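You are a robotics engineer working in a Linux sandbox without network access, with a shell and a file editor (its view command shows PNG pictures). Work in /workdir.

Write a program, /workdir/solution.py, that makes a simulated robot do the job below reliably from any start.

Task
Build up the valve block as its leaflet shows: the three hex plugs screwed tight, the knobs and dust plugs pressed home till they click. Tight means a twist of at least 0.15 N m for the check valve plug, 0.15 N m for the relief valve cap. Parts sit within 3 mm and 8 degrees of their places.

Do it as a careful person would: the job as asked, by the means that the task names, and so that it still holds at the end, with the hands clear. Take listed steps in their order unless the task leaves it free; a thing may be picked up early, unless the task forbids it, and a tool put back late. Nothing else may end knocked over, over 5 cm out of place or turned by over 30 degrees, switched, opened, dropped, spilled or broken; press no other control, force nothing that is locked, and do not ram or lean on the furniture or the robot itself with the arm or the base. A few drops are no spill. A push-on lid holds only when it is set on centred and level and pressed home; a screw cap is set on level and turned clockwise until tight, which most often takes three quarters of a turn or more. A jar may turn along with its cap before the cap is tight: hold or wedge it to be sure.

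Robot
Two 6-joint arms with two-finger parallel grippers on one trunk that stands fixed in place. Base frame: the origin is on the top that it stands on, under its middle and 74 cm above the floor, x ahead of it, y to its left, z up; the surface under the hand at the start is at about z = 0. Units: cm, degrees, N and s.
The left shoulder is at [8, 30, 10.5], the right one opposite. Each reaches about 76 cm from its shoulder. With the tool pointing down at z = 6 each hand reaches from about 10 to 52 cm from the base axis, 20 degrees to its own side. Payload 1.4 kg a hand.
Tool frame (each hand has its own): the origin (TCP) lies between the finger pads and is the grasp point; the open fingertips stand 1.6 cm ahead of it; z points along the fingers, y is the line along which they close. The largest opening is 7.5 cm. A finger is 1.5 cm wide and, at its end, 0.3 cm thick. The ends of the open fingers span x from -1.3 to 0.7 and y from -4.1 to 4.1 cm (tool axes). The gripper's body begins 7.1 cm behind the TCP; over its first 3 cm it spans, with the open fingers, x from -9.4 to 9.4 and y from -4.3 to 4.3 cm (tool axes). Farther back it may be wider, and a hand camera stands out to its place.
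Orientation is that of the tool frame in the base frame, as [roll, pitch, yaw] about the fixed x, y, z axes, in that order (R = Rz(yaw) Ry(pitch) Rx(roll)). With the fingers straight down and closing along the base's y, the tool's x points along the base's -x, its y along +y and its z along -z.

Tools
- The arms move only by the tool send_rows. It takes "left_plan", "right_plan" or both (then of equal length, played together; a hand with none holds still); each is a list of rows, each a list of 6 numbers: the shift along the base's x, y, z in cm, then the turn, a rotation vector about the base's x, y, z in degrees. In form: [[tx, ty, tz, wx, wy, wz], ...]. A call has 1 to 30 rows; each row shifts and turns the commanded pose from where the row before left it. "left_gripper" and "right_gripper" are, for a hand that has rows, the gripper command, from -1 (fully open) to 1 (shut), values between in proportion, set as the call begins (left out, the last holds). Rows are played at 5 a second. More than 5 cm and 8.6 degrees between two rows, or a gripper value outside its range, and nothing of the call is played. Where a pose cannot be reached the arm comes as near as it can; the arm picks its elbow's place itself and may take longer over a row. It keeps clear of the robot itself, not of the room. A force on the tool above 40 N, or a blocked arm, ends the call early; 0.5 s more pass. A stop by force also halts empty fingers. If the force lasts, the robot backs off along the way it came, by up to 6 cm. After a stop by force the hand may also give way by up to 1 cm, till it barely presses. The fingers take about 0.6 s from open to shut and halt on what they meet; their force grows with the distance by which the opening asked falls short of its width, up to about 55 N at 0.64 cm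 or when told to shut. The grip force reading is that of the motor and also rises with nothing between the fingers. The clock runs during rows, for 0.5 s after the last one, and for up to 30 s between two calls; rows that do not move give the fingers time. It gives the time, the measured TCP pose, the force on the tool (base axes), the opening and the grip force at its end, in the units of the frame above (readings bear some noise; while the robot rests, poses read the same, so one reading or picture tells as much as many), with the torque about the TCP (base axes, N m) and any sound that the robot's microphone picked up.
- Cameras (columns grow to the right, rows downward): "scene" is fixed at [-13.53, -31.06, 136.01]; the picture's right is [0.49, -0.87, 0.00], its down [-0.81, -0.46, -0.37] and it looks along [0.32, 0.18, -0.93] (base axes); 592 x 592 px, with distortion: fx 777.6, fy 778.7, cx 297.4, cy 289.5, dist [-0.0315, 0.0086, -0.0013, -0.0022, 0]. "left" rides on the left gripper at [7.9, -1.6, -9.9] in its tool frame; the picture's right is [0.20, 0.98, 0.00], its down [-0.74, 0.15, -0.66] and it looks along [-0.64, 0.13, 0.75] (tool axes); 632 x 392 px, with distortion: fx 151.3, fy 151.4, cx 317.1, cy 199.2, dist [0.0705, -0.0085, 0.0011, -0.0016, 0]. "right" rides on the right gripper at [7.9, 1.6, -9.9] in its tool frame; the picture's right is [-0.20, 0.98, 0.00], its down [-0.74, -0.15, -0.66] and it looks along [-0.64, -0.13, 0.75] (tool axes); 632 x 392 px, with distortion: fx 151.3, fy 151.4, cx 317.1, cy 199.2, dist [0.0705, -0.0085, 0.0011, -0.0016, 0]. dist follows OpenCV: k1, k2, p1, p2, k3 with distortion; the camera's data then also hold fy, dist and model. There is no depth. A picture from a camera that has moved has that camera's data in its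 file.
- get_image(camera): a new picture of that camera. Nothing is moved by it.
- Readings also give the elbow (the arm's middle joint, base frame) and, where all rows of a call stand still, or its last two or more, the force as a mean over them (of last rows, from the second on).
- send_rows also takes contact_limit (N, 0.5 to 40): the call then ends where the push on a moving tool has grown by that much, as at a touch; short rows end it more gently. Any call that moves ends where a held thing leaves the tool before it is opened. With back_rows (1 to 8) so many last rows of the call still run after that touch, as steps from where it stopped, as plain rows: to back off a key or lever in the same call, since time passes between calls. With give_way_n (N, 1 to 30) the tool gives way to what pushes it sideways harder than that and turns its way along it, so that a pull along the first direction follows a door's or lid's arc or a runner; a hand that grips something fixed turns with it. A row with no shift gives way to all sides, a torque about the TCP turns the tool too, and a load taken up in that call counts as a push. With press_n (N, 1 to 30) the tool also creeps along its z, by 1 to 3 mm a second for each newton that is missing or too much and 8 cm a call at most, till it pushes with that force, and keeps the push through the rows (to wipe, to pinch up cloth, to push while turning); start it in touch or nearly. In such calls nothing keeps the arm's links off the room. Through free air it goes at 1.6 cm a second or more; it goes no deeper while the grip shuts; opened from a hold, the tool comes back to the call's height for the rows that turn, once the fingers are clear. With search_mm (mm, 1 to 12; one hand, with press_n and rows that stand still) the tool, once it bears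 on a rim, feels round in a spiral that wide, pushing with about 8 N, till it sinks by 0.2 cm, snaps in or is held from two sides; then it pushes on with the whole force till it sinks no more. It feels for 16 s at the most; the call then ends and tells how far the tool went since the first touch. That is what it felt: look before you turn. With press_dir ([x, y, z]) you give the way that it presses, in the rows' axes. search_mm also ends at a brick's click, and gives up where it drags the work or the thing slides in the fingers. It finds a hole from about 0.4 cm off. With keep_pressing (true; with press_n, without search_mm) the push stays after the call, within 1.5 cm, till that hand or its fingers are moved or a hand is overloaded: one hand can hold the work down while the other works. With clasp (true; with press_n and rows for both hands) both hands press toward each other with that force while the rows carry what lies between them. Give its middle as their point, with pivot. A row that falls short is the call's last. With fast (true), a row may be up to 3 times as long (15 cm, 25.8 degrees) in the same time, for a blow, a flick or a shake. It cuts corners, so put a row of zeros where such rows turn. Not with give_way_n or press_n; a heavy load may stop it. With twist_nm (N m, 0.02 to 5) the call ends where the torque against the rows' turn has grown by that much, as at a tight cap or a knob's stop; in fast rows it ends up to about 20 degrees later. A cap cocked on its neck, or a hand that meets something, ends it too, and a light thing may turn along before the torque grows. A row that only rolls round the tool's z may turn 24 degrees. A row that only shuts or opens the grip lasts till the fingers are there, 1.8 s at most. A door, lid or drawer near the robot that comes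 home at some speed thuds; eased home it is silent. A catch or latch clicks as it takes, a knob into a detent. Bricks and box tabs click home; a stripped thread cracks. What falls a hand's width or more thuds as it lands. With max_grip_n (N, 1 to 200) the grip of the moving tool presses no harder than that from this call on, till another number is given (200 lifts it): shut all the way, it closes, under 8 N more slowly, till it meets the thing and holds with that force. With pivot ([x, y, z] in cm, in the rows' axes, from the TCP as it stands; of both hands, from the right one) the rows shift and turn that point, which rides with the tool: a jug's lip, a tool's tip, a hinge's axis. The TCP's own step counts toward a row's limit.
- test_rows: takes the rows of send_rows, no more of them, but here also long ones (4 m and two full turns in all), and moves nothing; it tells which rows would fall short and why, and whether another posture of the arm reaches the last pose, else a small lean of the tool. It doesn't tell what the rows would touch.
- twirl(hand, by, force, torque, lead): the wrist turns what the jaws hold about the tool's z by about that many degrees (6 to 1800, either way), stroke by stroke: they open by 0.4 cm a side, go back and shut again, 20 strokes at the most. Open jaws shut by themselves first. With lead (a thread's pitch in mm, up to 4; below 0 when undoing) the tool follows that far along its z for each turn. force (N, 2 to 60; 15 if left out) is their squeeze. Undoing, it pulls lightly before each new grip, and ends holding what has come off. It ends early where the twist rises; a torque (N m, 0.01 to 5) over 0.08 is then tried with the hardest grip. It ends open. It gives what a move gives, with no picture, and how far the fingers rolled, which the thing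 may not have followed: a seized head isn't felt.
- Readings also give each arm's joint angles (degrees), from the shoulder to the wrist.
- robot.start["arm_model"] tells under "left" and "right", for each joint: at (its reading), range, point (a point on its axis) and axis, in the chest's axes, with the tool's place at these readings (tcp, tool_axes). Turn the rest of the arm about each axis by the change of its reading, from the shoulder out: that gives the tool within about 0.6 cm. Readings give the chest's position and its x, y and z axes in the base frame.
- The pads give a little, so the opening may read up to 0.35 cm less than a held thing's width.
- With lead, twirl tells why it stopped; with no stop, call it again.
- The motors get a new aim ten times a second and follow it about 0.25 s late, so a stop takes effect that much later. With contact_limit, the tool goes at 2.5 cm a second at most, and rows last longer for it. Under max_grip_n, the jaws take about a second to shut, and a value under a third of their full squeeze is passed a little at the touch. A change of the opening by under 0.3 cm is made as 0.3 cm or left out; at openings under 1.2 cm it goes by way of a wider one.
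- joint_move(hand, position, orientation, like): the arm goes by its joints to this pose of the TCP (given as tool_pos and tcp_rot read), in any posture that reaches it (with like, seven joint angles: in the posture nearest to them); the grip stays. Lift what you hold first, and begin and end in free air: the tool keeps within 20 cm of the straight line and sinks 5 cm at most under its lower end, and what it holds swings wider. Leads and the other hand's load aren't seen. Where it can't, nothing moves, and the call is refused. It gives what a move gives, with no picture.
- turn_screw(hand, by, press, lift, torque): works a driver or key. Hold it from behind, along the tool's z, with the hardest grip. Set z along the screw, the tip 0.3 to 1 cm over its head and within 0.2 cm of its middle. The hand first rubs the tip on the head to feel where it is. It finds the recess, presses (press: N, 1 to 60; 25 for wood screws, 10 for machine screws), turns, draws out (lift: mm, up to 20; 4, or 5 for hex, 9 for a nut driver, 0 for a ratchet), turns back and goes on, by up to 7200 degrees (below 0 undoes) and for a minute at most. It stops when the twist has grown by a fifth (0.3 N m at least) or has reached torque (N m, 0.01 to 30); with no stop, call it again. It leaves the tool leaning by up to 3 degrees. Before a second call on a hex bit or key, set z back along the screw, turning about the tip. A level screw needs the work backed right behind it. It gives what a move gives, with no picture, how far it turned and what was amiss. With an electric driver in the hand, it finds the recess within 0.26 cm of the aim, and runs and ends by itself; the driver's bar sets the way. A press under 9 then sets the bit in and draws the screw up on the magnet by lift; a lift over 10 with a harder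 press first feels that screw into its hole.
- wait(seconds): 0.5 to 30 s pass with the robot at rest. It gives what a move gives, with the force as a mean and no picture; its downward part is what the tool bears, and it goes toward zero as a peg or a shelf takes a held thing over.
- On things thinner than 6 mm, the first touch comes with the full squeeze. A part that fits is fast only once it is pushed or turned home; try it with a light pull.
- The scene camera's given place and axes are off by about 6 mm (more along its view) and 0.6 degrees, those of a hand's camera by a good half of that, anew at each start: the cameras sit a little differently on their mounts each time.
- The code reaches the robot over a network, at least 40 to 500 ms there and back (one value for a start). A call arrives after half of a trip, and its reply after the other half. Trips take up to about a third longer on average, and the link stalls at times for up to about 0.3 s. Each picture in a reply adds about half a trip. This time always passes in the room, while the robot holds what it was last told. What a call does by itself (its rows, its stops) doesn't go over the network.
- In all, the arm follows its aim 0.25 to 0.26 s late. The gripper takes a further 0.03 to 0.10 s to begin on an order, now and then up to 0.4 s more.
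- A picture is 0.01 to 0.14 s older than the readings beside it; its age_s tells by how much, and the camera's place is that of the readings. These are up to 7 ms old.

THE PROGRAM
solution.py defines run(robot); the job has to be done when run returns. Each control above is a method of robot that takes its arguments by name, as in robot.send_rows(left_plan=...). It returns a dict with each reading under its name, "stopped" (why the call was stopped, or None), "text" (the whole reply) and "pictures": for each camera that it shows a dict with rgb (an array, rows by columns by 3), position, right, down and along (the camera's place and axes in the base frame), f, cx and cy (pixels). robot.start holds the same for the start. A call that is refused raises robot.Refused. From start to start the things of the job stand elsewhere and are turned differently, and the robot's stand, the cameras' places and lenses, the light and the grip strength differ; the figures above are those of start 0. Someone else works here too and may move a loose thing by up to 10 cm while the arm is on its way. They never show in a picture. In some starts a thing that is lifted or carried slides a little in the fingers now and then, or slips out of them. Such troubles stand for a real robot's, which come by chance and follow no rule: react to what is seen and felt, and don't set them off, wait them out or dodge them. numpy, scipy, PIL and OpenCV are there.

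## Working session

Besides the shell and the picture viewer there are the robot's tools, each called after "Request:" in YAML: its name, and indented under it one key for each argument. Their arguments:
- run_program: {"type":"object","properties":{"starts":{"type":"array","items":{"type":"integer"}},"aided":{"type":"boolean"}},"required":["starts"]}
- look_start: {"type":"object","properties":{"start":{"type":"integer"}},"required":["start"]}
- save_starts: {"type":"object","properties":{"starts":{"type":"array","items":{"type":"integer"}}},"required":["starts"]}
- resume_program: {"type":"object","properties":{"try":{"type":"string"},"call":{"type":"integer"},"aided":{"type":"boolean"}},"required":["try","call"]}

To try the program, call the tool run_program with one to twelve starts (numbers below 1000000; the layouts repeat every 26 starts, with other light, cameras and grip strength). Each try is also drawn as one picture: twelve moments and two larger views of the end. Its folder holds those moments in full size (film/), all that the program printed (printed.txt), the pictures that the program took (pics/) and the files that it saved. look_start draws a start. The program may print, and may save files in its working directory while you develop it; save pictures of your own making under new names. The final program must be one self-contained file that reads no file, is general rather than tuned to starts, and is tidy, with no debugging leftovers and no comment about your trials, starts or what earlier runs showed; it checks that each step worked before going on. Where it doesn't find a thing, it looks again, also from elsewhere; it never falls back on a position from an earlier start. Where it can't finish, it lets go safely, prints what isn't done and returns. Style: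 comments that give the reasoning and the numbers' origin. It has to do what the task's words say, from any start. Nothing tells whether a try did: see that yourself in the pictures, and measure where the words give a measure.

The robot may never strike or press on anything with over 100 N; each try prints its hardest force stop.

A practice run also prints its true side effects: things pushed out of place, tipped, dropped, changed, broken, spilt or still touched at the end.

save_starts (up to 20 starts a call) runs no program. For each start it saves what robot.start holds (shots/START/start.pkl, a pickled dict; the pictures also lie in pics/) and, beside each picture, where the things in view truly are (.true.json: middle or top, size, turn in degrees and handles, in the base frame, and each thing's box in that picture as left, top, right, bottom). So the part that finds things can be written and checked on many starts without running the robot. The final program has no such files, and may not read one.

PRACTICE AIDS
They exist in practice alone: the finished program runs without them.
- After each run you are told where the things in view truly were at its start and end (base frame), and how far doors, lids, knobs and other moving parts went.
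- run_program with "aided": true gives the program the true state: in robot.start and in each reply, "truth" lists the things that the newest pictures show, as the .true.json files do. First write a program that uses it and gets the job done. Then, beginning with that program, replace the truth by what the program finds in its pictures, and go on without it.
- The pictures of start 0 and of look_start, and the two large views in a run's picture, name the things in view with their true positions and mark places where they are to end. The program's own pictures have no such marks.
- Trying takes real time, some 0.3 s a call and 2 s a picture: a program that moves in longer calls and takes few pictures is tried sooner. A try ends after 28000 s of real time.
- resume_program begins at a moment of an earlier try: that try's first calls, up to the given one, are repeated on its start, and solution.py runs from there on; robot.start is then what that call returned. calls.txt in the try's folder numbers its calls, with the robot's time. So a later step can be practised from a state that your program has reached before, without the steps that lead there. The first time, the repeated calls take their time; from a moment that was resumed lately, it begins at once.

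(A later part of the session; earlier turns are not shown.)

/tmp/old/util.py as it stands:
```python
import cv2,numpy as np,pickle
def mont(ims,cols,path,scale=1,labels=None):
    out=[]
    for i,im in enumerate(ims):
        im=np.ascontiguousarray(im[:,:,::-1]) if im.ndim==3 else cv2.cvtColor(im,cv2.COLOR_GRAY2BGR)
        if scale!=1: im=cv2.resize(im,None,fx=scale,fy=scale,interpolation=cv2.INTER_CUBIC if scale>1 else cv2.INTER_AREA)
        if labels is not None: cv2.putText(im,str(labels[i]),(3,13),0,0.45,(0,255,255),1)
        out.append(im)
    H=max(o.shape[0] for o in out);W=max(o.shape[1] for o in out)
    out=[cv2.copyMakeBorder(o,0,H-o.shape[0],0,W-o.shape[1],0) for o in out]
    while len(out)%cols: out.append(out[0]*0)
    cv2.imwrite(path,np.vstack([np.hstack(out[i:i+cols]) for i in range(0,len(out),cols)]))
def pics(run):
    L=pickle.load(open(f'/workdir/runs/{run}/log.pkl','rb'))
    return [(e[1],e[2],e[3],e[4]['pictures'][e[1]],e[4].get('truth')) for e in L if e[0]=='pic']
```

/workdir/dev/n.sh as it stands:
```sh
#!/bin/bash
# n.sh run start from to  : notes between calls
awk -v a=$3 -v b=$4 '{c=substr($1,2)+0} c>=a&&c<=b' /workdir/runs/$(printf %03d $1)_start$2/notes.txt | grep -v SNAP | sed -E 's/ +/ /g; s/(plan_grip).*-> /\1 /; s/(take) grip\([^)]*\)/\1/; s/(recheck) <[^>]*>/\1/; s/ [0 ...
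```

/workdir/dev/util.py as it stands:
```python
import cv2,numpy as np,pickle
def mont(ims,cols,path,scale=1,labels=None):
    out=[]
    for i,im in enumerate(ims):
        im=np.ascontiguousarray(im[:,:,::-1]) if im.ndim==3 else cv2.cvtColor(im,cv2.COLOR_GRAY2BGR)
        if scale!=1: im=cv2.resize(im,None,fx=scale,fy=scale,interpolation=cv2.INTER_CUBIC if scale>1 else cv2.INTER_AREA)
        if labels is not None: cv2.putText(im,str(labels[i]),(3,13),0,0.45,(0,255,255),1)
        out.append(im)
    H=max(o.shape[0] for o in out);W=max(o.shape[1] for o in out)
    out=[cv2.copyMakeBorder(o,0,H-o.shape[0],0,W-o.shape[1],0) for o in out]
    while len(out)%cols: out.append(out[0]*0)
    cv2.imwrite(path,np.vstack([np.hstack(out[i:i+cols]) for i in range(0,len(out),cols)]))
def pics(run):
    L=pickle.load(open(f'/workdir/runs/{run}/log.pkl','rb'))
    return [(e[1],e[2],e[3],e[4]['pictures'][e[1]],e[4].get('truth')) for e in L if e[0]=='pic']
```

```bash
cd /workdir/dev; W=170 ./n.sh 41 320 190 600 | grep -v '^ *$' | head -150
```

```text
[192 p43] stands right [valve spool -3.3] -> True | 
[192 p43] fit [valve spool -3.3] -> None | pic43 truth [-0.13 -0.06 0. ] tilt 0
[192 p43] FIT [spool knob +3.3] cpu 40
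[195 p44] find_hole <spool knob [45.01 16.13 1.38] t96 g3.2 m0.61> pic44 pic19 pic21 pic20 -> True | [ 0.69 -0.71 -0.1 ]
[195 p44] recheck pic44 -> <spool knob [44.81 16.13 1.38] t96 g3.2 m0.61> | truth-belief [ 0.29 0.07 -0.08] tilt 0
[197 p45] find_hole <spool knob [44.89 16.27 1.37] t100 g3.7 m0.70> pic45 pic44 pic19 pic21 -> True | [ 0.76 -0.62 -0.18]
[197 p45] recheck pic45 -> <spool knob [44.85 16.31 1.37] t100 g3.7 m0.70> | truth-belief [ 0.25 -0.11 -0.07] tilt 0
[206 p45] touch grip(left tilt 12 op 4.1 direct False askew False risk 0.2 left 67 q [ 20. 32. 86. 51. 86. -20.]) -> 0.2971413202801861 | 
[208 p46] look <spool knob [45.06 16.13 1.37] t100 g4.1 m0.77> shift [ 0. -0.05 0. ] truth-belief [ 0.04 0.07 -0.07] tilt 0
[214 p47] in_hand left pic47 -> <spool knob [-0.11 0. 1.14] t68 g2.2 m0.54> | shift [-0.04 0. 0. ]
[214 p47] take <spool knob [45.06 16.13 1.37] t100 g3.7 m0.70> pic45 -> None | pic47 w 2.67 truth-belief(tool) [-0.02 -0.07 -0.19] tilt 1
[214 p47] plan_rest left [spool knob +3.3] -> [28.09 -0.38 8.24] <spool knob [28.94 -0.68 7.54] t65 g0.0 m0.00> | 
[223 p48] set_down left [spool knob +3.3] -> <spool knob [28.94 -0.68 7.54] t65 g2.0 m2.00> | 
[226 p49] find_hole <spool knob [28.87 -0.62 7.54] t65 g4.0 m0.79> pic49 -> False | [ 0.86 -0.29 0.42]
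[226 p49] recheck pic49 -> <spool knob [28.91 -0.62 7.54] t65 g4.0 m0.79> | truth-belief [-0.21 -0.08 -0.04] tilt 41 DOUBT
[228 p50] look_at <spool knob [28.91 -0.62 7.54] t65 g4.0 m0.79> pic49 -> pic50 | 
[231 p51] look_at <spool knob [28.91 -0.62 7.54] t65 g4.0 m0.79> pic49 pic50 -> pic51 | 
[233 p52] look_at <spool knob [28.91 -0.62 7.54] t65 g4.0 m0.79> pic49 pic50 pic51 -> pic52 | 
[233 p52] find_hole <spool knob [28.98 -0.48 7.54] t65 g2.3 m0.51> pic49 pic50 pic51 pic52 pic49 -> False | [ 0.86 -0.29 0.42]
[233 p52] recheck pic49 pic50 pic51 pic52 -> <spool knob [28.9 -0.64 7.54] t65 g2.3 m0.51> | truth-belief [-0.2 -0.06 -0.04] tilt 41 DOUBT
[233 p52] examine <spool knob [28.91 -0.62 7.54] t65 g4.0 m0.79> pic49 -> None | 
[236 p53] find_hole <spool knob [28.9 -0.64 7.54] t65 g4.0 m0.79> pic53 pic51 pic50 pic49 -> False | [ 0.86 -0.29 0.42]
[236 p53] recheck pic53 -> <spool knob [28.9 -0.64 7.54] t65 g4.0 m0.79> | truth-belief [-0.2 -0.06 -0.04] tilt 41 DOUBT
[238 p54] look <spool knob [28.9 -0.64 7.54] t65 g4.0 m0.78> shift [0. 0. 0.] truth-belief [-0.2 -0.06 -0.04] tilt 41
[242 p55] in_hand right pic55 -> <spool knob [-0.06 0. 1.03] t127 g2.3 m0.58> | shift [0.08 0. 0.02]
[242 p55] take <spool knob [28.9 -0.64 7.54] t65 g4.0 m0.79> pic53 -> None | pic55 w 2.68 truth-belief(tool) [-0.02 0.03 0.06] tilt 41
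[242 p55] plan_rest right [spool knob +3.3] -> [ 22.6 -49.46 2.03] <spool knob [ 23. -50.14 1.25] t0 g0.0 m0.00> | 
[249 p55] set_down right [spool knob +3.3] -> <spool knob [ 23. -50.14 1.25] t0 g2.0 m2.00> | 
[251 p56] find_hole <spool knob [ 22.9 -50.84 1.25] t0 g3.3 m0.63> pic56 -> False | [0. 0. 1.]
[251 p56] recheck pic56 -> <spool knob [ 22.86 -50.88 1.25] t0 g3.3 m0.63> | truth-belief [ 0.04 -0.02 0.05] tilt 77 DOUBT
[253 p57] look_at <spool knob [ 22.86 -50.88 1.25] t0 g3.3 m0.63> pic56 -> pic57 | 
[255 p58] look_at <spool knob [ 22.86 -50.88 1.25] t0 g3.3 m0.63> pic56 pic57 -> pic58 | 
[257 p59] look_at <spool knob [ 22.86 -50.88 1.25] t0 g3.3 m0.63> pic56 pic57 pic58 -> pic59 | 
[257 p59] find_hole <spool knob [ 22.96 -50.88 1.25] t0 g3.2 m0.62> pic56 pic57 pic58 pic59 pic56 -> False | [0. 0. 1.]
[257 p59] recheck pic56 pic57 pic58 pic59 -> <spool knob [ 22.88 -50.88 1.25] t0 g3.2 m0.62> | truth-belief [ 0.02 -0.02 0.05] tilt 77 DOUBT
[257 p59] examine <spool knob [ 22.86 -50.88 1.25] t0 g3.3 m0.63> pic56 -> None | 
[259 p60] find_hole <spool knob [ 22.98 -50.88 1.25] t0 g3.3 m0.63> pic60 pic58 pic56 pic56 -> False | [0. 0. 1.]
[259 p60] recheck pic60 -> <spool knob [ 23.02 -50.8 1.25] t0 g3.3 m0.63> | truth-belief [-0.12 -0.1 0.05] tilt 77 DOUBT
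[263 p60] touch grip(right tilt 0 op 4.1 direct True askew False risk 0.2 left 0 q [-45. 8. 120. 52. 90. -55.]) -> -0.0309988363486597 | 
[265 p61] look <spool knob [ 23. -50.8 1.25] t0 g3.2 m0.61> shift [0. 0. 0.] truth-belief [-0.1 -0.1 0.05] tilt 77
[272 p62] in_hand right pic62 -> <spool knob [-0.12 0. 1.04] t180 g2.4 m0.61> | shift [-0.12 0. -0.01]
[272 p62] take <spool knob [ 23. -50.8 1.25] t0 g3.3 m0.63> pic60 -> None | pic62 w 2.65 truth-belief(tool) [ 0.22 -0.06 -0.13] tilt 78
[275 p63] hover right [spool knob +3.3] -> | pic63 w 2.65 truth-belief(tool) [ 0.44 0.16 -0.21] tilt 78 local [ 0.02 0.07 -0.12]
[280 p63] height 3.88 [28.78 -6.94 10.38] [1.5, 2.6, 5.6] 
[288 p63] height 3.81 [28.8 -6.89 10.31] [1.6, 2.3, 9.9] 
[297 p63] height 3.84 [28.66 -7.03 10.34] [2.0, 2.0, 9.3] 
[301 p63] height 3.82 [28.63 -6.76 10.32] [2.9, 1.5, 10.0] 
[304 p63] height 3.87 [28.91 -7.01 10.37] [2.0, 1.3, 7.9] 
[308 p63] height 3.87 [29.07 -6.6 10.37] [2.2, 2.6, 6.5] 
[317 p63] height 3.84 [28.54 -7.14 10.34] [1.6, 2.6, 4.9] 
[323 p63] height 3.86 [28.79 -6.6 10.36] [1.8, 2.0, 5.2] 
[330 p63] height 3.87 [28.84 -7.11 10.37] [2.7, 2.8, 5.0] 
[333 p63] height 3.89 [29.12 -6.82 10.39] [1.1, 1.9, 4.7] 
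[337 p63] height 3.87 [28.49 -6.93 10.37] [2.7, 1.5, 4.5] 
[340 p63] height 3.88 [29.16 -6.44 10.38] [1.4, 2.7, 4.4] 
[345 p63] height 3.39 [28.17 -7.57 9.89] [1.3, 2.0, 3.5] 
[345 p63] lower right [spool knob +3.3] -> None | 
[346 p63] push 8 -> True | ([27.76, -7.97, 8.83], [-0.6, -1.5, 5.4], None, 2.63)
[347 p63] push 14 -> True | ([27.76, -7.98, 8.75], [-0.9, -1.9, 9.8], None, 2.63)
[348 p63] push 20 -> True | ([27.72, -8.02, 8.63], [-1.0, -1.6, 16.4], None, 2.63)
[349 p63] push 26 -> True | ([27.58, -8.16, 8.45], [-1.3, -3.1, 21.8], None, 2.63)
[350 p63] push 31 -> True | ([27.47, -8.26, 6.15], [-0.8, -0.9, 12.7], None, 2.63)
[351 p63] !! press_home Trouble the spool knob did not click
[351 p63] RECOVER
[352 p63] plan_rest right [spool knob +3.3] -> [28.08 -1.25 8.21] <spool knob [28.9 -0.57 7.38] t133 g0.0 m0.00> | 
[361 p64] set_down right [spool knob +3.3] -> <spool knob [28.9 -0.57 7.38] t133 g2.0 m2.00> | 
[361 p64] FIT [spool knob +3.3] cpu 57
[364 p65] find_hole <spool knob [28.96 -0.64 7.38] t133 g4.9 m0.93> pic65 -> False | [ 0.56 0.47 -0.69]
[364 p65] recheck pic65 -> <spool knob [28.96 -0.64 7.38] t133 g4.9 m0.93> | truth-belief [-0.26 -0.06 0.12] tilt 85 DOUBT
[367 p66] look_at <spool knob [28.96 -0.64 7.38] t133 g4.9 m0.93> pic65 -> pic66 | 
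[370 p67] look_at <spool knob [28.96 -0.64 7.38] t133 g4.9 m0.93> pic65 pic66 -> pic67 | 
[373 p68] look_at <spool knob [28.96 -0.64 7.38] t133 g4.9 m0.93> pic65 pic66 pic67 -> pic68 | 
[373 p68] find_hole <spool knob [29.03 -0.57 7.38] t133 g2.9 m0.65> pic65 pic66 pic67 pic68 pic65 -> False | [ 0.56 0.47 -0.69]
[373 p68] recheck pic65 pic66 pic67 pic68 -> <spool knob [28.99 -0.65 7.38] t133 g2.9 m0.65> | truth-belief [-0.29 -0.05 0.12] tilt 85 DOUBT
[373 p68] examine <spool knob [28.96 -0.64 7.38] t133 g4.9 m0.93> pic65 -> None | 
[376 p69] find_hole <spool knob [28.99 -0.65 7.38] t133 g4.9 m0.93> pic69 pic67 pic66 pic65 -> False | [ 0.56 0.47 -0.69]
[376 p69] recheck pic69 -> <spool knob [28.95 -0.65 7.38] t133 g4.9 m0.93> | truth-belief [-0.25 -0.05 0.12] tilt 85 DOUBT
[378 p70] look <spool knob [28.95 -0.65 7.38] t133 g5.0 m0.94> shift [0. 0. 0.] truth-belief [-0.25 -0.05 0.12] tilt 85
[383 p71] in_hand left pic71 -> <spool knob [-0.16 0. 1.18] t81 g3.6 m0.87> | shift [-0.02 0. -0.01]
[383 p71] take <spool knob [28.95 -0.65 7.38] t133 g4.9 m0.93> pic69 -> None | pic71 w 2.67 truth-belief(tool) [ 0.11 -0.11 -0.14] tilt 85
[383 p71] plan_rest left [spool knob +3.3] -> [28.39 0.1 8.26] <spool knob [28.87 -0.74 7.57] t52 g0.0 m0.00> | 
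[393 p72] set_down left [spool knob +3.3] -> <spool knob [28.87 -0.74 7.57] t52 g2.0 m2.00> | 
[396 p73] find_hole <spool knob [28.81 -0.81 7.57] t52 g3.6 m0.71> pic73 -> False | [ 0.4 -0.68 0.61]
[396 p73] recheck pic73 -> <spool knob [28.81 -0.77 7.57] t52 g3.6 m0.71> | truth-belief [-0.21 0.07 -0.07] tilt 106 DOUBT
[399 p74] look_at <spool knob [28.81 -0.77 7.57] t52 g3.6 m0.71> pic73 -> pic74 | 
[402 p75] look_at <spool knob [28.81 -0.77 7.57] t52 g3.6 m0.71> pic73 pic74 -> pic75 | 
[404 p76] look_at <spool knob [28.81 -0.77 7.57] t52 g3.6 m0.71> pic73 pic74 pic75 -> pic76 | 
[404 p76] find_hole <spool knob [28.86 -0.6 7.41] t118 g2.6 m0.57> pic73 pic74 pic75 pic76 pic73 -> True | [ 0.76 0.46 -0.47]
[404 p76] recheck pic73 pic74 pic75 pic76 -> <spool knob [28.86 -0.64 7.41] t118 g2.6 m0.57> | truth-belief [-0.26 -0.06 0.09] tilt 106
[404 p76] examine <spool knob [28.81 -0.77 7.57] t52 g3.6 m0.71> pic73 -> None | 
[407 p77] find_hole <spool knob [28.93 -0.63 7.42] t115 g4.5 m0.88> pic77 pic74 pic75 pic73 -> True | [ 0.75 0.5 -0.43]
[407 p77] recheck pic77 -> <spool knob [28.97 -0.67 7.42] t115 g4.5 m0.88> | truth-belief [-0.37 -0.03 0.08] tilt 106
[409 p78] look <spool knob [28.91 -0.62 7.42] t115 g4.8 m0.92> shift [-0.05 0.05 0. ] truth-belief [-0.31 -0.08 0.08] tilt 106
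[416 p79] in_hand left pic79 -> <spool knob [-0.07 -0.02 1.14] t98 g3.5 m0.84> | shift [0.07 0. 0.05]
[416 p79] take <spool knob [28.91 -0.62 7.42] t115 g4.5 m0.88> pic77 -> None | pic79 w 2.69 truth-belief(tool) [-0.01 -0.2 -0.05] tilt 106
[416 p79] plan_rest left [spool knob +3.3] -> [28.42 0.05 8.33] <spool knob [28.84 -0.72 7.6 ] t35 g0.0 m0.00> | 
[427 p80] set_down left [spool knob +3.3] -> <spool knob [28.84 -0.72 7.6 ] t35 g2.0 m2.00> | 
[430 p81] find_hole <spool knob [28.84 -0.72 7.6 ] t35 g2.9 m0.57> pic81 -> False | [ 0.2 -0.54 0.82]
[430 p81] recheck pic81 -> <spool knob [28.84 -0.72 7.6 ] t35 g2.9 m0.57> | truth-belief [-0.14 -0.08 -0. ] tilt 24 DOUBT
[432 p82] look_at <spool knob [28.84 -0.72 7.6 ] t35 g2.9 m0.57> pic81 -> pic82 | 
[436 p83] look_at <spool knob [28.84 -0.72 7.6 ] t35 g2.9 m0.57> pic81 pic82 -> pic83 | 
[439 p84] look_at <spool knob [28.84 -0.72 7.6 ] t35 g2.9 m0.57> pic81 pic82 pic83 -> pic84 | 
[439 p84] find_hole <spool knob [28.84 -0.65 7.6 ] t35 g2.2 m0.44> pic81 pic82 pic83 pic84 pic81 -> False | [ 0.2 -0.54 0.82]
[439 p84] recheck pic81 pic82 pic83 pic84 -> <spool knob [28.84 -0.73 7.6 ] t35 g2.2 m0.44> | truth-belief [-0.14 -0.07 -0. ] tilt 24 DOUBT
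[439 p84] examine <spool knob [28.84 -0.72 7.6 ] t35 g2.9 m0.57> pic81 -> None | 
[441 p85] find_hole <spool knob [28.84 -0.73 7.6 ] t35 g3.0 m0.59> pic85 pic84 pic82 pic81 -> False | [ 0.2 -0.54 0.82]
[441 p85] recheck pic85 -> <spool knob [28.84 -0.73 7.6 ] t35 g3.0 m0.59> | truth-belief [-0.14 -0.07 -0. ] tilt 24 DOUBT
[443 p86] look <spool knob [28.84 -0.79 7.6 ] t35 g2.4 m0.47> shift [ 0. -0.05 0. ] truth-belief [-0.14 -0.01 -0. ] tilt 24
[449 p87] in_hand right pic87 -> <spool knob [0.03 0. 0.97] t145 g1.6 m0.39> | shift [-0.06 0. -0.01]
[449 p87] take <spool knob [28.84 -0.79 7.6 ] t35 g3.0 m0.59> pic85 -> None | pic87 w 2.68 truth-belief(tool) [-0.08 0. 0.16] tilt 24
[449 p87] plan_rest right [spool knob +3.3] -> [ 17.57 -50.14 2.09] <spool knob [ 17. -50.14 1.25] t0 g0.0 m0.00> | 
[456 p87] set_down right [spool knob +3.3] -> <spool knob [ 17. -50.14 1.25] t0 g2.0 m2.00> | 
[458 p88] find_hole <spool knob [ 16.7 -50.14 1.25] t0 g3.9 m0.74> pic88 -> False | [0. 0. 1.]
[458 p88] recheck pic88 -> <spool knob [ 16.7 -50.1 1.25] t0 g3.9 m0.74> | truth-belief [-0.1 -0.1 0.05] tilt 0 DOUBT
[460 p89] look_at <spool knob [ 16.7 -50.1 1.25] t0 g3.9 m0.74> pic88 -> pic89 | 
[462 p90] look_at <spool knob [ 16.7 -50.1 1.25] t0 g3.9 m0.74> pic88 pic89 -> pic90 | 
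[464 p91] look_at <spool knob [ 16.7 -50.1 1.25] t0 g3.9 m0.74> pic88 pic89 pic90 -> pic91 | 
[464 p91] find_hole <spool knob [ 16.7 -50.1 1.25] t0 g3.6 m0.69> pic88 pic89 pic90 pic91 pic88 -> False | [0. 0. 1.]
[464 p91] recheck pic88 pic89 pic90 pic91 -> <spool knob [ 16.7 -50.1 1.25] t0 g3.6 m0.69> | truth-belief [-0.1 -0.1 0.05] tilt 0 DOUBT
[464 p91] examine <spool knob [ 16.7 -50.1 1.25] t0 g3.9 m0.74> pic88 -> None | 
[466 p92] find_hole <spool knob [ 16.7 -50.1 1.25] t0 g3.6 m0.68> pic92 pic90 pic88 pic88 -> False | [0. 0. 1.]
[466 p92] recheck pic92 -> <spool knob [ 16.66 -50.1 1.25] t0 g3.6 m0.68> | truth-belief [-0.06 -0.1 0.05] tilt 0 DOUBT
[470 p92] touch grip(right tilt 0 op 4.1 direct True askew False risk 0.2 left 0 q [-54. -2. 130. 51. 90. -64.]) -> -0.15011839340225736 | 
[472 p93] look <spool knob [ 16.57 -50.04 1.25] t0 g3.4 m0.66> shift [0. 0.05 0. ] truth-belief [ 0.03 -0.16 0.05] tilt 0
[477 p94] in_hand right pic94 -> <spool knob [-0.09 0. 0.98] t179 g2.4 m0.60> | shift [-0.04 0. -0. ]
[477 p94] take <spool knob [ 16.57 -50.04 1.25] t0 g3.6 m0.68> pic92 -> None | pic94 w 2.69 truth-belief(tool) [ 0.16 -0.16 0.17] tilt 0
[480 p95] hover right [spool knob +3.3] -> | pic95 w 2.69 truth-belief(tool) [0.25 0.11 0. ] tilt 2 local [-0.01 0.05 -0.12]
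[484 p95] height 3.08 [28.87 -6.87 9.58] [1.8, 2.2, 1.0] 
[484 p95] lower right [spool knob +3.3] -> None | 
[485 p95] push 8 -> True | ([28.91, -6.73, 9.36], [0.5, 1.2, 12.8], None, 2.69)
[486 p95] push 14 -> True | ([28.9, -6.74, 9.26], [0.5, 1.7, 17.9], None, 2.69)
[487 p95] heard snap
[487 p95] push 20 -> True | ([28.94, -6.69, 9.13], [-0.7, -0.8, 19.8], 'snap', 2.69)
[488 p95] press_home right [spool knob +3.3] -> None | 
[490 p95] fit [spool knob +3.3] -> None | pic95 truth [-0.12 -0.06 0.1 ] tilt 0
[490 p95] FIT [spool knob -3.3] cpu 81
[493 p96] find_hole <spool knob [ 49.49 -44.46 1.25] t0 g3.3 m0.63> pic96 pic23 pic27 pic22 -> False | [0. 0. 1.]
[493 p96] recheck pic96 -> <spool knob [ 49.57 -44.38 1.25] t0 g3.3 m0.63> | truth-belief [-0.07 -0.12 0.15] tilt 95 DOUBT
[495 p97] look_at <spool knob [ 49.57 -44.38 1.25] t0 g3.3 m0.63> pic96 -> pic97 | 
[497 p98] look_at <spool knob [ 49.57 -44.38 1.25] t0 g3.3 m0.63> pic96 pic97 -> pic98 | 
[499 p99] look_at <spool knob [ 49.57 -44.38 1.25] t0 g3.3 m0.63> pic96 pic97 pic98 -> pic99 | 
[499 p99] find_hole <spool knob [ 49.67 -44.38 1.25] t0 g2.6 m0.49> pic96 pic97 pic98 pic99 pic96 pic23 -> False | [0. 0. 1.]
[499 p99] recheck pic96 pic97 pic98 pic99 -> <spool knob [ 49.59 -44.38 1.25] t0 g2.6 m0.49> | truth-belief [-0.09 -0.12 0.15] tilt 95 DOUBT
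[499 p99] examine <spool knob [ 49.57 -44.38 1.25] t0 g3.3 m0.63> pic96 -> None | 
[501 p100] find_hole <spool knob [ 49.69 -44.38 1.25] t0 g2.6 m0.49> pic100 pic97 pic96 pic96 -> False | [0. 0. 1.]
[501 p100] recheck pic100 -> <spool knob [ 49.73 -44.18 1.25] t0 g2.6 m0.49> | truth-belief [-0.23 -0.32 0.15] tilt 95 DOUBT
[508 p100] touch grip(right tilt 0 op 4.1 direct True askew False risk 0.2 left 0 q [-24. 40. 74. 66. 90. 106.]) -> 0.3412332967265271 | 
[510 p101] look <spool knob [ 49.37 -44.45 1.25] t0 g2.5 m0.48> shift [-0.21 -0.11 0. ] truth-belief [ 0.13 -0.05 0.15] tilt 95
[519 p102] in_hand right pic102 -> <spool knob [-0.05 -0. 1. ] t180 g1.9 m0.49> | shift [-0.06 0. -0.01]
[519 p102] take <spool knob [ 49.37 -44.45 1.25] t0 g2.6 m0.49> pic100 -> None | pic102 w 2.54 truth-belief(tool) [ 0.09 0.01 -0.49] tilt 93
```

```bash
cd /workdir; cat src/80_job*
```

```text
# ---------------------------------------------------------------------------------------------
# The job
# ---------------------------------------------------------------------------------------------


class Seat:
    """Where a part goes. Heights are those of the part's lower end over the block's top.

    A part that misses its hole stops at the rim, one that is commanded to the aim and gets
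    below enough is in, and rest is where it ends up. Readings of a touch are 0.2 cm too deep.
    """

    def __init__(self, block, kind, bore, rim, aim, enough, rest):
        self.block, self.kind, self.bore = block, kind, bore
        self.rim, self.aim, self.enough, self.rest = rim, aim, enough, rest
        self.drops = rest < -2  # the part falls down its bore once it is let go
        self.filled = self.done = False
        self.turned = 0  # degrees by which its plug has been screwed in

    def point(self, height):
        return self.block.point(self.bore) + height * UP

    def part(self, height=None):
        height = self.rest if height is None else height
        return Part(self.kind, self.point(height + self.kind.length / 2))


# The leaflet's steps 2 to 9: part, bores, and the heights rim, aim, enough and rest.
LEAFLET = [
    (POPPET, [RELIEF_BORE], -0.5, -1.2, -0.8, -5.9),
    (BALL, CHECK_BORES, 0.0, -0.2, 0.4, -4.95),
    (RELIEF_SPRING, [RELIEF_BORE], -SEAT, -1.6, -1.1, -4.05),
    (CHECK_SPRING, CHECK_BORES, -SEAT, -1.45, -1.05, -3.4),
    (RELIEF_RING, [RELIEF_BORE], 0.4, 0.4, 0.95, -0.42),
    (CHECK_RING, CHECK_BORES, 0.4, 0.4, 0.95, -0.42),
    (RELIEF_CAP, [RELIEF_BORE], 0.05, -1.2, -0.55, -1.3),
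    (CHECK_PLUG, CHECK_BORES, 0.05, -1.2, -0.55, -1.3),
    (RETURN_SPRING, SPOOL_BORES, 0.0, -1.1, -0.7, -5.9),
    (SPOOL, SPOOL_BORES, 0.0, -3.2, -2.3, -3.65),
    (KNOB, SPOOL_BORES, 4.05, 3.1, 3.45, 2.85),
    (DUST_PLUGS["red"], [PORTS["red"]], 0.0, -1.0, -0.6, -1.0),
    (DUST_PLUGS["blue"], [PORTS["blue"]], 0.0, -1.0, -0.6, -1.0)]
# The depth and the radius of the opening through which each coloured part drops.
MOUTHS = {POPPET: (SEAT, 1.24), RELIEF_SPRING: (SEAT, 1.24), CHECK_SPRING: (SEAT, 1.04),
          RETURN_SPRING: (0.0, 0.81)}

# Where to try when a part misses its hole, along the tool's x and y. Holes take a part from
# about 0.15 cm off, and the pads tell its y better than the camera tells its x.
HOPS = [(0, 0), (0.2, 0), (-0.2, 0), (0, 0.18), (0, -0.18), (0.4, 0), (-0.4, 0),
        (0.2, 0.2), (-0.2, -0.2), (0.2, -0.2), (-0.2, 0.2), (0.6, 0), (-0.6, 0)]


class Job(Handler):
    """Builds the parts in, one seat after the other."""

    def __init__(self, robot):
        super().__init__(robot)
        self.seats = []

    @property
    def holder(self):
        return next((arm for arm in self.arms if arm.load is not None), None)

    def hover(self, arm, seat):
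        """Holds the part over its seat; gives the tool's axes."""
        axes, joints = self.put_poses(arm, arm.load, seat, 2.0)
        i = self.first_reachable(arm, joints, range(len(joints)))
        if i is None:
            raise Trouble(f"the {seat.kind.name} cannot be brought to its seat in this grip")
        self.travel(arm, joints[i, 1], rest=1)
        arm.slide(seat.point(max(seat.rim, 0) + 1.2) - axes[i] @ arm.load.at(0), axes[i],
                  speed=5.0, rest=4)
        self.align(arm, arm.load.posed(*arm.pose()).at(0))
        return axes[i]

    def lower(self, arm, seat):
        """Lowers the held part into its hole, trying round about where it meets the rim."""
        axes, end = self.hover(arm, seat), arm.load.at(0)
        side = unit(axes[:, 1] * [1, 1, 0])

        def pose(height, hop):
            return seat.point(height) - axes @ end + np.array(hop) @ [np.cross(side, UP), side]

        # A long way in is made in stages, each of which presses a missed rim with some 12 N.
        depths = np.linspace(seat.rim, seat.aim, 2 + int((seat.rim - seat.aim) / 1.5))[1:]
        slack = seat.enough - seat.aim
        for hop in HOPS:
            arm.slide(pose(seat.rim + 0.6, hop), axes, speed=4.0, rest=2, free=False)
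            arm.slide(pose(seat.rim + 0.25, hop), axes, speed=3.0, rest=3)
            arm.settle(pose(seat.rim + 0.25, hop), axes, 0.05, end, 0.2)
            for depth in depths:
                arm.slide(pose(depth, hop), axes, speed=2.5, rest=3, free=False)
                lag = self.height(arm) - depth
                if lag > 0.25 and arm.force[2] < 3.5:  # the joints stick; nothing is in the way
                    arm.slide(pose(depth - lag + 0.1, hop), axes, speed=2.5, rest=3, free=False)
                # What is to drop down its bore must hang free, or it has only slid in the fingers.
                if self.height(arm) > depth + slack or seat.drops and arm.force[2] > 4.5:
                    break
            else:
                return
            if seat.kind in SCREWED:  # its thread starts 0.7 cm below where it meets the O-ring
                slack = max(slack, self.height(arm) - 0.45 - seat.aim)
        raise Trouble(f"the {seat.kind.name} does not go in")

    @staticmethod
    def height(arm):
        return arm.load.posed(*arm.pose()).at(0)[2] - TOP

    def over(self, point, headings, opening):
        """The arm and the heading, of these, with which the fingers reach a point on the block."""
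        options = []
        for arm in self.able:
            joints, gaps = self.usable(arm, np.tile(point + 0.2 * UP, (len(headings), 1)),
                                       aimed(headings), opening, self.room.fitted, 2.3)
            costs = awkward(joints[:, 0]) + np.arange(len(headings)) / 8 + 0.7 * arm.folded
            i = self.first_reachable(arm, joints, [i for i in costs.argsort() if gaps[i] > 0])
            if i is not None:
                options.append((costs[i], arm, headings[i], joints[i, 1]))
        if not options:
            raise Trouble("no hand reaches that place on the block")
        _, arm, heading, joints = min(options, key=lambda option: option[0])
        self.travel(arm, joints, opening)
        return arm, aimed(heading)

    def ring_offset(self, arm, seat):
        """How far off its seat an O-ring seems to lie, if the hand's camera shows it at all."""
        view, home, ring = self.fitted_view(self.snap(arm)), seat.part(), seat.part()
        for starts in (np.zeros((1, 3)), 2.2 * circle(8)):
            if not ring.seen:
                ring = max((self.finder.locate([view], Part(seat.kind, home.centre + start), 1.3)
                            for start in starts), key=lambda part: part.gain)
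                ring = self.finder.locate([view], self.finder.locate([view], ring), 0.3)
        return [ring.centre - home.centre] if ring.seen else []

    def centre_ring(self, arm, seat):
        """Tells whether an O-ring lies flat in its seat; one that rides on the rim is wiped in.

        Such a ring is raised and off to one side. From one side the two may cancel, so it is
        looked at from two. Then the fingers shut just over the block's top, along the line on
        which it is off, till they are as far apart as it is wide, and it drops in.
        """
        width, middle = 2 * seat.kind.radius, seat.point(TIP + 0.2)
        for _ in range(7):
            offsets = self.ring_offset(arm, seat)
            behind = bearing(arm.pose()[1][:, 0])
            arm, _ = self.over(middle, behind + np.array([0, 30, -30, 60, -60, 90, -90]), WIDE)
            offsets += self.ring_offset(arm, seat)
            if not offsets:
                return False
            if norm(offsets).max() < 0.2:  # a seated one measures up to 0.15 cm off
                return True
            way, far = unit(np.mean(offsets, 0)), norm(offsets).max()
            point = middle + way * max(far - 1.4, 0)
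            heading = bearing(way) + np.add.outer([0, 15, -15, 30, -30], [90, -90]).ravel()
            arm, axes = self.over(point, heading, min(width + 2 * far + 0.9, WIDE))
            self.align(arm, point)
            arm.slide(point + 0.4 * UP, axes, speed=5.0, rest=3)
            arm.settle(point, axes, 0.06, height=0.1)
            arm.shut(14, width - 0.1)
            self.release(arm, width + 0.6)
        raise Trouble(f"the {seat.kind.name} does not lie flat")

    def press_home(self, arm, seat):
        """Presses in steps till the click; push fits here take up to about 25 N."""
        joints = arm.joints
        for force in (8, 14, 20, 26, 31, 35):
            arm.push(joints, force)
            if "snap" in arm.heard or self.height(arm) < seat.rest - 1.2:  # or it has slid off
                break
        arm.follow([joints], speed=6.0, free=False)
        if "snap" not in arm.heard:
            raise Trouble(f"the {seat.kind.name} did not click")

    def tighten(self, seat):
        """Screws a plug in by strokes of whole flats; tells whether it was there to be turned."""
        kind, options = seat.kind, []
        opening, angles = 2 * kind.radius + 0.6, np.arange(-180, 181, 10)
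        point = seat.point(0.85 + TIP + 0.15)  # the fingertips just over the flange
        for arm in self.able:
            outward = bearing(point - arm.base)
            joints, gaps = self.usable(arm, np.tile(point, (len(angles), 1)),
                                       aimed(outward + angles), opening, self.room.fitted[-1:], 1.8)
            for first, flats in product(range(len(angles)), (1, 2, 3)):
                span = slice(first, first + 6 * flats + 1)
                if first + 6 * flats < len(angles) and gaps[span].min() > 0.1:
                    options.append((awkward(joints[span, 0]).max() - 2 * flats
                                    + 0.5 * arm.folded,
                                    arm, outward + angles[span][::-1], joints[span][::-1]))
        options.sort(key=lambda option: option[0])
        for _, arm, headings, joints in options[:30]:
            if arm.can_reach([joints[0, 1], *joints[::2, 0]]):
                break
        else:
            raise Trouble(f"the {kind.name} cannot be turned")
        self.travel(arm, joints[0, 1], opening)
        self.align(arm, point)
        while seat.turned < 1800:  # the threads are three turns long
            arm.slide(point, aimed(headings[0]), speed=5.0, rest=3)
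            arm.settle(point, aimed(headings[0]), 0.12, height=0.15)
            there = norm(arm.miss(point, aimed(headings[0]), TIP * UP)[0]) < 0.45
            if there:
                arm.shut(20)
            if not (there and kind.width - 0.5 < arm.width < kind.width + 0.3):
                if seat.turned > 360:  # by then it is in its thread, and cannot have got away
                    raise Trouble(f"the fingers do not get hold of the {kind.name}'s head")
                break
            for heading in headings[3::3]:
                seat.turned += 30
                free = self.turn_head(arm, point - 0.15 * UP, aimed(heading), twist_nm=0.3)
                if (not free or abs(self.twist(arm)) > 0.22) and self.is_tight(arm):
                    self.release(arm, opening)
                    return True
            arm.let_go(opening)
            for heading in headings[::-6][1:-1]:
                arm.slide(point, aimed(heading), speed=15.0, rest=0)
        self.release(arm, opening)
        return False

    @staticmethod
    def turn_head(arm, point, axes, **options):
        """Turns the fingers with a plug's head between them; tells whether they got there."""
        free = arm.slide(point, axes, speed=8.0, free=False, **options)
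        if arm.width < 2.0:  # the smallest head is 2.7 cm across its flats
            raise Trouble("the fingers have slid off a plug's head")
        return free

    @staticmethod
    def twist(arm):
        return arm.reply[arm.hand + "_torque"][2]

    def is_tight(self, arm):
        """Turns on gently. The wrist's friction is about 0.1 N m of what the torque reads."""
        point, axes = arm.pose()
        for angle in range(2, 21, 2):
            self.turn_head(arm, point, turn(-angle * UP) @ axes, rest=3)
            if self.twist(arm) > 0.36:
                return True
        return False

    def book(self, seat, filled):
        """Notes that a seat has got its part, or has not after all."""
        seat.filled, seat.turned = filled, 0
        self.room.fitted = [seat.part() for seat in self.seats if seat.filled]
        self.finder.loose[seat.kind] += -1 if filled else 1
        self.finder.share_out()

    def place(self, seat):
        """Brings a part to its seat, and lets go of it once it is in."""
        arm = self.holder or self.fetch(seat)
        arm.heard = ""
        try:
            self.lower(arm, seat)
            if seat.kind in CLICKED:
                self.press_home(arm, seat)
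        except Trouble:
            if seat.kind is KNOB and arm.load is not None:
                # Its hole is somewhere underneath, and will show when it is turned over.
                arm.load.tip(-arm.load.axis)
            raise
        self.book(seat, True)
        room = 0.45 if seat.rim < 0 else 0.7  # down in an O-ring's seat there is little of it
        self.release(arm, arm.width + room, 1.0 if seat.kind is SPOOL else 2.5)
        return arm

    def stands(self, arm, seat):
        """Feels for a spool's upper end. One that has missed its bore has toppled by now."""
        if arm is None:
            point = seat.point(2.6 + TIP)
            arm, axes = self.over(point, HEADINGS[::3], 3.5)
            arm.slide(point, axes, speed=5.0, rest=3)
        arm.shut(8)
        there = arm.width > 0.4  # its stem is 0.72 cm thick
        self.release(arm, 2.4, 3.0)
        return there

    def has_dropped(self, arm, seat):
        """Whether a coloured part has gone down its bore; one that has not is loose again."""
        view, (depth, radius) = self.fitted_view(self.snap(arm)), MOUTHS[seat.kind]
        if not self.finder.sticks_out(view, seat.kind, seat.point(-depth), radius):
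            return True
        stuck = self.finder.locate([view], seat.part(seat.aim), 0.6)
        stuck.perched = True
        lying = self.finder.identify([view], stuck.centre, TOP, [seat.kind]).get(seat.kind, stuck)
        part = max(stuck, lying, key=lambda part: part.gain)
        if part.match > 0.35:
            self.finder.finds.append({seat.kind: part})
            self.finder.share_out()
        return part.match <= 0.35

    def is_in(self, seat, arm):
        """Sees a part home that has been let go. The others were felt or heard going in."""
        if seat.kind in SCREWED:
            return self.tighten(seat)
        if seat.kind is SPOOL:
            return self.stands(arm, seat)
        if seat.kind not in (*RINGS, *MOUTHS):
            return True
        arm = arm or self.over(seat.point(TIP + 0.2), HEADINGS[::3], WIDE)[0]
        return self.centre_ring(arm, seat) if seat.kind in RINGS else self.has_dropped(arm, seat)

    def fit(self, seat):
        """Builds one part in. After a trouble it goes on from where it was."""
        if not self.is_in(seat, None if seat.filled else self.place(seat)):
            self.book(seat, False)
            raise Trouble(f"the {seat.kind.name} is not in its seat")
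        seat.done = True

    def trace(self, arm, seat, place):
        """Looks for a part that has got away at that place.

        What was right over its bore and shows nowhere else has gone into it.
        """
        kind, above = seat.kind, norm((place - seat.point(0))[:2]) < 2.0
        if not (above and kind in MOUTHS) or self.has_dropped(arm, seat):
            self.search(kind, place)
        if above and self.finder.missing(kind) > self.unfound and kind not in CLICKED:
            self.book(seat, True)
        self.unfound = self.finder.missing(kind)

    def recover(self, seat, trouble):
        """Gets the hands clear, and puts down what they hold."""
        for arm in [arm for arm in self.able if arm.load is not None or not arm.folded]:
            place = (arm.load.posed(*arm.pose()).centre if arm.load else arm.pose()[0])
            if arm.load is not None and not isinstance(trouble, Dropped):
                arm.rise(2.5)
                arm.correct(-arm.local)
                self.set_down(arm, seat)
                continue
            self.release(arm, (arm.held_width if arm.load else arm.width) + 0.6, 2.0)
            if self.finder.missing(seat.kind) > self.unfound:
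                self.trace(arm, seat, place)

    def persist(self, seat):
        """Tries a step till it is done, with a fresh look at everything after every third try."""
        trouble, self.failures, self.unfound = None, [], self.finder.missing(seat.kind)
        for attempt in range(10):
            try:
                if trouble is not None:
                    self.recover(seat, trouble)
                if attempt % 3 == 0 and attempt and not (seat.filled or self.holder):
                    self.take_stock()
                return self.fit(seat)
            except SETBACKS as new:
                trouble = new
                print(f"Setback with the {seat.kind.name}: {trouble}.")
        raise trouble

    def prepare(self):
        self.bearings()
        self.take_stock(self.views)
        self.seats = [Seat(self.block, kind, bore, *heights)
                      for kind, bores, *heights in LEAFLET for bore in bores]

    def build(self):
        for seat in self.seats:
            if not seat.done:
                self.persist(seat)

    def stand_back(self):
        """Lets go of what is held, on the bench if that can be done, and folds both arms away."""
        for arm in self.arms:
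            if arm.load is not None:
                with suppress(*SETBACKS):
                    self.set_down(arm, next(seat for seat in self.seats if not seat.done))
            if arm.load is not None:
                with suppress(Trouble):
                    arm.feel(0.5, 8.0)
                self.release(arm)
        for arm in sorted(self.arms, key=lambda arm: arm.folded) * 2:
            with suppress(Trouble):
                self.travel(arm, arm.home)


def run(robot):
    job = Job(robot)
    try:
        job.prepare()
        job.build()
        print("The valve block is built up.")
    except SETBACKS as trouble:
        left = [seat.kind.name for seat in job.seats if not seat.done]
        print(f"Stopped, as {trouble}. Not built in: {', '.join(left) or 'any part'}.")
    finally:
        job.stand_back()
```

```bash
cd /workdir; grep -n "def find_hole" -A62 src/55_find*; grep -n "def examine" -A32 src/*; grep -n "def recheck" -A40 src/*  | cut -d- -f3- | head -60
```

```text
266:    def find_hole(self, knob, views):
267-        """Tips a knob to where a view shows its hole, the only mark on it; tells if one does.
268-
269-        The hole is darker than the ball beside it and inward of it, also when it is seen at the
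270-        very rim. Its brightness is lower by a logarithm of 0.4 to 1.5, a shadow's by less.
271-        """
272-        level, options = self.room.level(knob.centre), [(0.42, None)]
273-        aside = square(1.0, 0.04)[:, :2]
274-        aside = aside[(norm(aside) < 0.985) & (norm(aside) > 0.01), None]
275-        facing = np.sqrt(1 - norm(aside) ** 2)[..., None]
276-        beside, inward = circle(8)[:, :1] * unit(aside) @ [[0, 1], [-1, 0]], circle(8)[:, 1:2]
277-        hole = KNOB.waist * aside + 0.22 * (beside - inward * facing * unit(aside))
278-        ball = (KNOB.waist * aside + 0.68 * beside - inward * (0.3 + 0.38 * facing) * unit(aside))
279-        ball = (ball * np.minimum(1, KNOB.waist / norm(ball))[..., None])[:, :5]
280-        for patch in self.patches(views, knob.centre, level, "black", 2.0, 6, knob):
281-            middle = best_place([patch], knob, square(0.8, 0.1)).at(KNOB.waist)
282-            light = log_colours(patch.cut(patch.view.rgb))[..., 2]
283-            inner, outer = (sample(light, patch.project(middle + spots @ patch.plane))
284-                            for spots in (hole, ball))
285-            depth = np.sort(outer, 1)[:, :2].mean(1) - inner.mean(1)
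286-            if patch.range < 28:
287-                options.append((depth.max(),
288-                                (facing * patch.ray - aside @ patch.plane)[depth.argmax(), 0]))
289-        axis = max(options, key=lambda option: option[0])[1]
290-        if axis is not None:
291-            knob.tip(axis)
292-            if not knob.perched:
293-                knob.centre[2], knob.perched = level + KNOB.depth(axis), True
294-        return axis is not None
295-
296-    def recheck(self, part, views):
297-        """What fresh views make of a known part: the part anew, or None where it is gone.
298-
299-        It is placed as the first view shows it. One view alone can only put it in doubt.
300-        """
301-        old = next(find for find in self.finds if part in find.values())
302-        level, known = part.foot if part.views else self.room.level(part.centre), views + part.views
303-        if part.perched or self.peg_at(part) is not None:
304-            found = self.on_perch(views, part)
305-            find = {part.kind: found} if found.seen else {}
306-        else:
307-            kinds = [kind for kind in self.wanted() if alike(kind.colour, part.kind.colour)]
308-            kinds = list(dict.fromkeys([part.kind] + kinds))
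309-            find = self.identify(views, part.centre, level, kinds, part)
310-            if find and norm((best_of(find).centre - part.centre)[:2]) < 0.8 and part.views:
311-                find = self.identify(known, part.centre, level, kinds, part)
312-            else:
313-                known = views
314-        # A spool mirrors its tray so well that only the fingers can tell that it is gone.
315-        hidden = part.kind is SPOOL and part.perched and self.blanks_at(part) < 2
316-        if not find and (len(views) == 1 or hidden):
317-            part.doubtful = True
318-            return part
319-        self.finds = [other for other in self.finds if other is not old] + [find] * bool(find)
320-        self.share_out()
321-        for fresh in find.values():
322-            if fresh in self.room.parts:
323-                if fresh.kind is KNOB:
324-                    fresh.doubtful = not self.find_hole(fresh, known)
325-                found = self.locate(views[:1], fresh, 0.6)
326-                fresh.centre = found.centre if found.seen else fresh.centre
327-                return fresh
328-        return None
src/70_handle.py:488:    def examine(self, part, views=()):
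src/70_handle.py-489-        """Looks at a part from several sides to tell how it lies, or where it has gone."""
src/70_handle.py-490-        views = list(views)
src/70_handle.py-491-        while len(views) < (4 if part.kind is KNOB else 3):
src/70_handle.py-492-            views.append(self.look_at(part, views))
src/70_handle.py-493-        if self.finder.recheck(part, views) is None:
src/70_handle.py-494-            self.finder.discover(views)
src/70_handle.py-495-
src/70_handle.py-496-    def fetch(self, seat):
src/70_handle.py-497-        """Gives the arm that holds the seat's part, upright and within reach of the seat."""
src/70_handle.py-498-        kind, examined, spot = seat.kind, np.full(3, np.inf), None
src/70_handle.py-499-        missing = min(self.finder.missing(kind), self.finder.loose[kind] - 1)
src/70_handle.py-500-        for _ in range(24):
src/70_handle.py-501-            if self.finder.missing(kind) > missing:
src/70_handle.py-502-                self.search(kind, spot)
src/70_handle.py-503-                missing = self.finder.missing(kind)
src/70_handle.py-504-            parts = [part for part in self.room.parts if part.kind is kind]
src/70_handle.py-505-            if not parts:
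src/70_handle.py-506-                break
src/70_handle.py-507-            # Of a pair, the left one goes to the left seat.
src/70_handle.py-508-            part = min(parts, key=lambda part: norm(part.centre - spot) if spot is not None else (
src/70_handle.py-509-                self.finder.blanks_at(part), -part.centre[1] * seat.bore[1]))
src/70_handle.py-510-            spot = part.centre
src/70_handle.py-511-            try:
src/70_handle.py-512-                grip = self.plan_grip(part, seat)
src/70_handle.py-513-            except Trouble:
src/70_handle.py-514-                if norm(spot - examined) < 1.5:
src/70_handle.py-515-                    self.finder.blanks.append(spot)
src/70_handle.py-516-                    raise
src/70_handle.py-517-                self.examine(part)
src/70_handle.py-518-                examined = spot
src/70_handle.py-519-                continue
src/70_handle.py-520-            self.travel(grip.arm, grip.joints[1], grip.opening)
src/55_find.py:296:    def recheck(self, part, views):
        """What fresh views make of a known part: the part anew, or None where it is gone.

        It is placed as the first view shows it. One view alone can only put it in doubt.
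        """
        old = next(find for find in self.finds if part in find.values())
        level, known = part.foot if part.views else self.room.level(part.centre), views + part.views
        if part.perched or self.peg_at(part) is not None:
            found = self.on_perch(views, part)
            find = {part.kind: found} if found.seen else {}
        else:
            kinds = [kind for kind in self.wanted() if alike(kind.colour, part.kind.colour)]
            kinds = list(dict.fromkeys([part.kind] + kinds))
            find = self.identify(views, part.centre, level, kinds, part)
            if find and norm((best_of(find).centre - part.centre)[:2]) < 0.8 and part.views:
                find = self.identify(known, part.centre, level, kinds, part)
            else:
                known = views
        # A spool mirrors its tray so well that only the fingers can tell that it is gone.
        hidden = part.kind is SPOOL and part.perched and self.blanks_at(part) < 2
        if not find and (len(views) == 1 or hidden):
            part.doubtful = True
            return part
        self.finds = [other for other in self.finds if other is not old] + [find] * bool(find)
        self.share_out()
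        for fresh in find.values():
            if fresh in self.room.parts:
                if fresh.kind is KNOB:
                    fresh.doubtful = not self.find_hole(fresh, known)
                found = self.locate(views[:1], fresh, 0.6)
                fresh.centre = found.centre if found.seen else fresh.centre
                return fresh
        return None

    def in_hand(self, arm, view):
        """The held part as the hand's own camera shows it.

        Between the pads it cannot be off to the side. Its height was felt, so a shift across
        the line of sight is more likely a level one.
        """
        held, kind, axes = arm.load, arm.load.kind, arm.pose()[1]
```

```bash
cd /workdir/dev; cat lib.py | head -90; ls *hole* *knob* 2>/dev/null
```

```text
import glob,sys
_src=''.join(open(f).read()+'\n\n' for f in sorted(glob.glob('/workdir/src/*.py')))
open('/workdir/dev/_all.py','w').write(_src)
from _all import *
from util import mont,pics
import pickle
np.set_printoptions(linewidth=200,suppress=True,precision=2)
def start(s): return pickle.load(open(f'/workdir/shots/{s%26}/start.pkl','rb'))
def rpy(a): return Rotation.from_euler('xyz',a,degrees=True).as_matrix()
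import os
class Run:
    def __init__(s,name):
        if isinstance(name,tuple): name=f'{name[0]:03d}_start{name[1]}'
        s.name=name; s.dir=f'/workdir/runs/{name}'; s.__dict__.update(pickle.load(open(s.dir+'/log.pkl','rb')))
        s.files=[f for f in sorted(os.listdir(s.dir+'/pics'),key=lambda f:int(f.split('_')[0])) if f.endswith('.png') and not f.startswith('000_')]
        s.picrep=[e for e in s.log if e[0]=='get_image']; s.files=s.files[len(s.files)-len(s.picrep):]
        e=s.extra
        while 'from' in e:
            d=pickle.load(open(f"/workdir/runs/{e['from'][0]}/log.pkl",'rb')); s.start=d['start']; e=d['extra']
        s.arms={h:Arm(s,h) for h in('left','right')}
        for h,t in s.extra.get('tint',{}).items(): s.arms[h].tint=t
        if 'offsets' in s.extra:
            for h,a in s.arms.items(): a.offsets=s.extra['offsets'][h]; a.mount=s.extra['mount'][h]; a.shift=s.extra.get('shift',{}).get(h,np.zeros(3))
            s.block=Block(*s.extra['block'])
        s.vd={v['number']:v for v in s.views}
    def rgb(s,n): return np.ascontiguousarray(cv2.imread(s.dir+'/pics/'+s.files[n-1])[:,:,::-1])
    def view(s,n,final=True):
        p=dict(list(s.picrep[n-1][2]['pictures'].values())[0]); p['rgb']=s.rgb(n); v=View(p); v.number=n
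        if n in s.vd:
            d=s.vd[n]; v.arm=s.arms[d['hand']]; v.motors=d['motors']; v.opening=d['opening']; v.truth=d['truth']
            v.eye,v.axes=v.arm.camera(v.motors+v.arm.offsets) if final else (d['eye'],d['axes'])
        return v
def crop(v,p,half=2.6,size=110,up=UP):
    """virtual pinhole view centred on p, world-up upright"""
    z=unit(p-v.eye); x=unit(np.cross(z,up)); y=np.cross(z,x); g=np.linspace(-half,half,size)
    P=p+g[None,:,None]*x+g[:,None,None]*y; px=v.pixel(P).astype(np.float32)
    return cv2.remap(v.rgb,px[...,0],px[...,1],cv2.INTER_CUBIC)
def things(r):
    T=[]
    for d in r.views:
        for t in (d['truth'] or []):
            if not any(t['name']==u['name'] and norm(np.array(t['centre'])-u['centre'])<1 for u in T): T.append(t)
    return T
def bench(r):
    """Bench with the run's final calibration and all views furnished"""
    b=Bench.__new__(Bench); b.arms=list(r.arms.values()); b.room=Room(b.arms); b.room.block=r.block; b.views=[]; b.able=b.arms
    for n,d in r.vd.items():
        last=[e for e in r.log[:d['call']] if 'left_tool_pos' in e[2]]
        for a in b.arms:
            if last: a.read(last[-1][2])
        b.views.append(b.furnish(r.view(n)))
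    for a in b.arms: a.tint=bench_tint([v for v in b.views if v.arm is a],r.block)
    return b
RUNS=[(9,4),(9,12)]+[(10,s) for s in (26,34,41,43,45,50)]
class _NoRobot:
    def test_rows(s,**k): return {'text':'ok'}
def snapshot(run,n,cls=None):
    import _all
    class U(pickle.Unpickler):
        def persistent_load(s,p):
            if p[0]=='robot': return _NoRobot()
            if p[0]=='kind': return next(k for k in KINDS if k.name==p[1])
            return getattr(_all,p[1])
    job,t=U(open(f'/workdir/runs/{run}/snap_{n}.pkl','rb')).load()
    return job,t
def show(patch,part,size=150):
    """picture+overlay | colour | edges"""
    im=patch.cut(patch.view.rgb).astype(np.float32); im=np.clip(im*min(150/np.median(im),2.0),0,255); e=patch.clues(part.kind)/patch.step**2
    z=lambda a:cv2.resize(np.clip(a,0,255).astype(np.uint8),(size,size),interpolation=cv2.INTER_CUBIC)
    d=cv2.resize(patch.drawing(part),(size,size),interpolation=cv2.INTER_LINEAR); ed=cv2.Canny((d*100).astype(np.uint8),60,100)>0
    a=z(im); o=a.copy(); o[ed]=(0,255,0)
    c=z(np.dstack([(e[...,0]+part.kind.faint)*255]*2+[(e[...,0]+part.kind.faint)*255*patch.known])); g=z(np.dstack([np.hypot(e[...,1],e[...,2])*255]*3))
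    return [a,o,c,g]
_B={}
def scene(rn):
    if rn not in _B:
        r=Run(rn); b=bench(r); V=[v for v in b.views if v.opening>7 and v.eye[2]>14]; find_furniture(b.room,V); _B[rn]=(r,b,V,Finder(b.room))
    return _B[rn]
Grip.__new__.__defaults__=(0,0,0,0)
knobs.pkl
```

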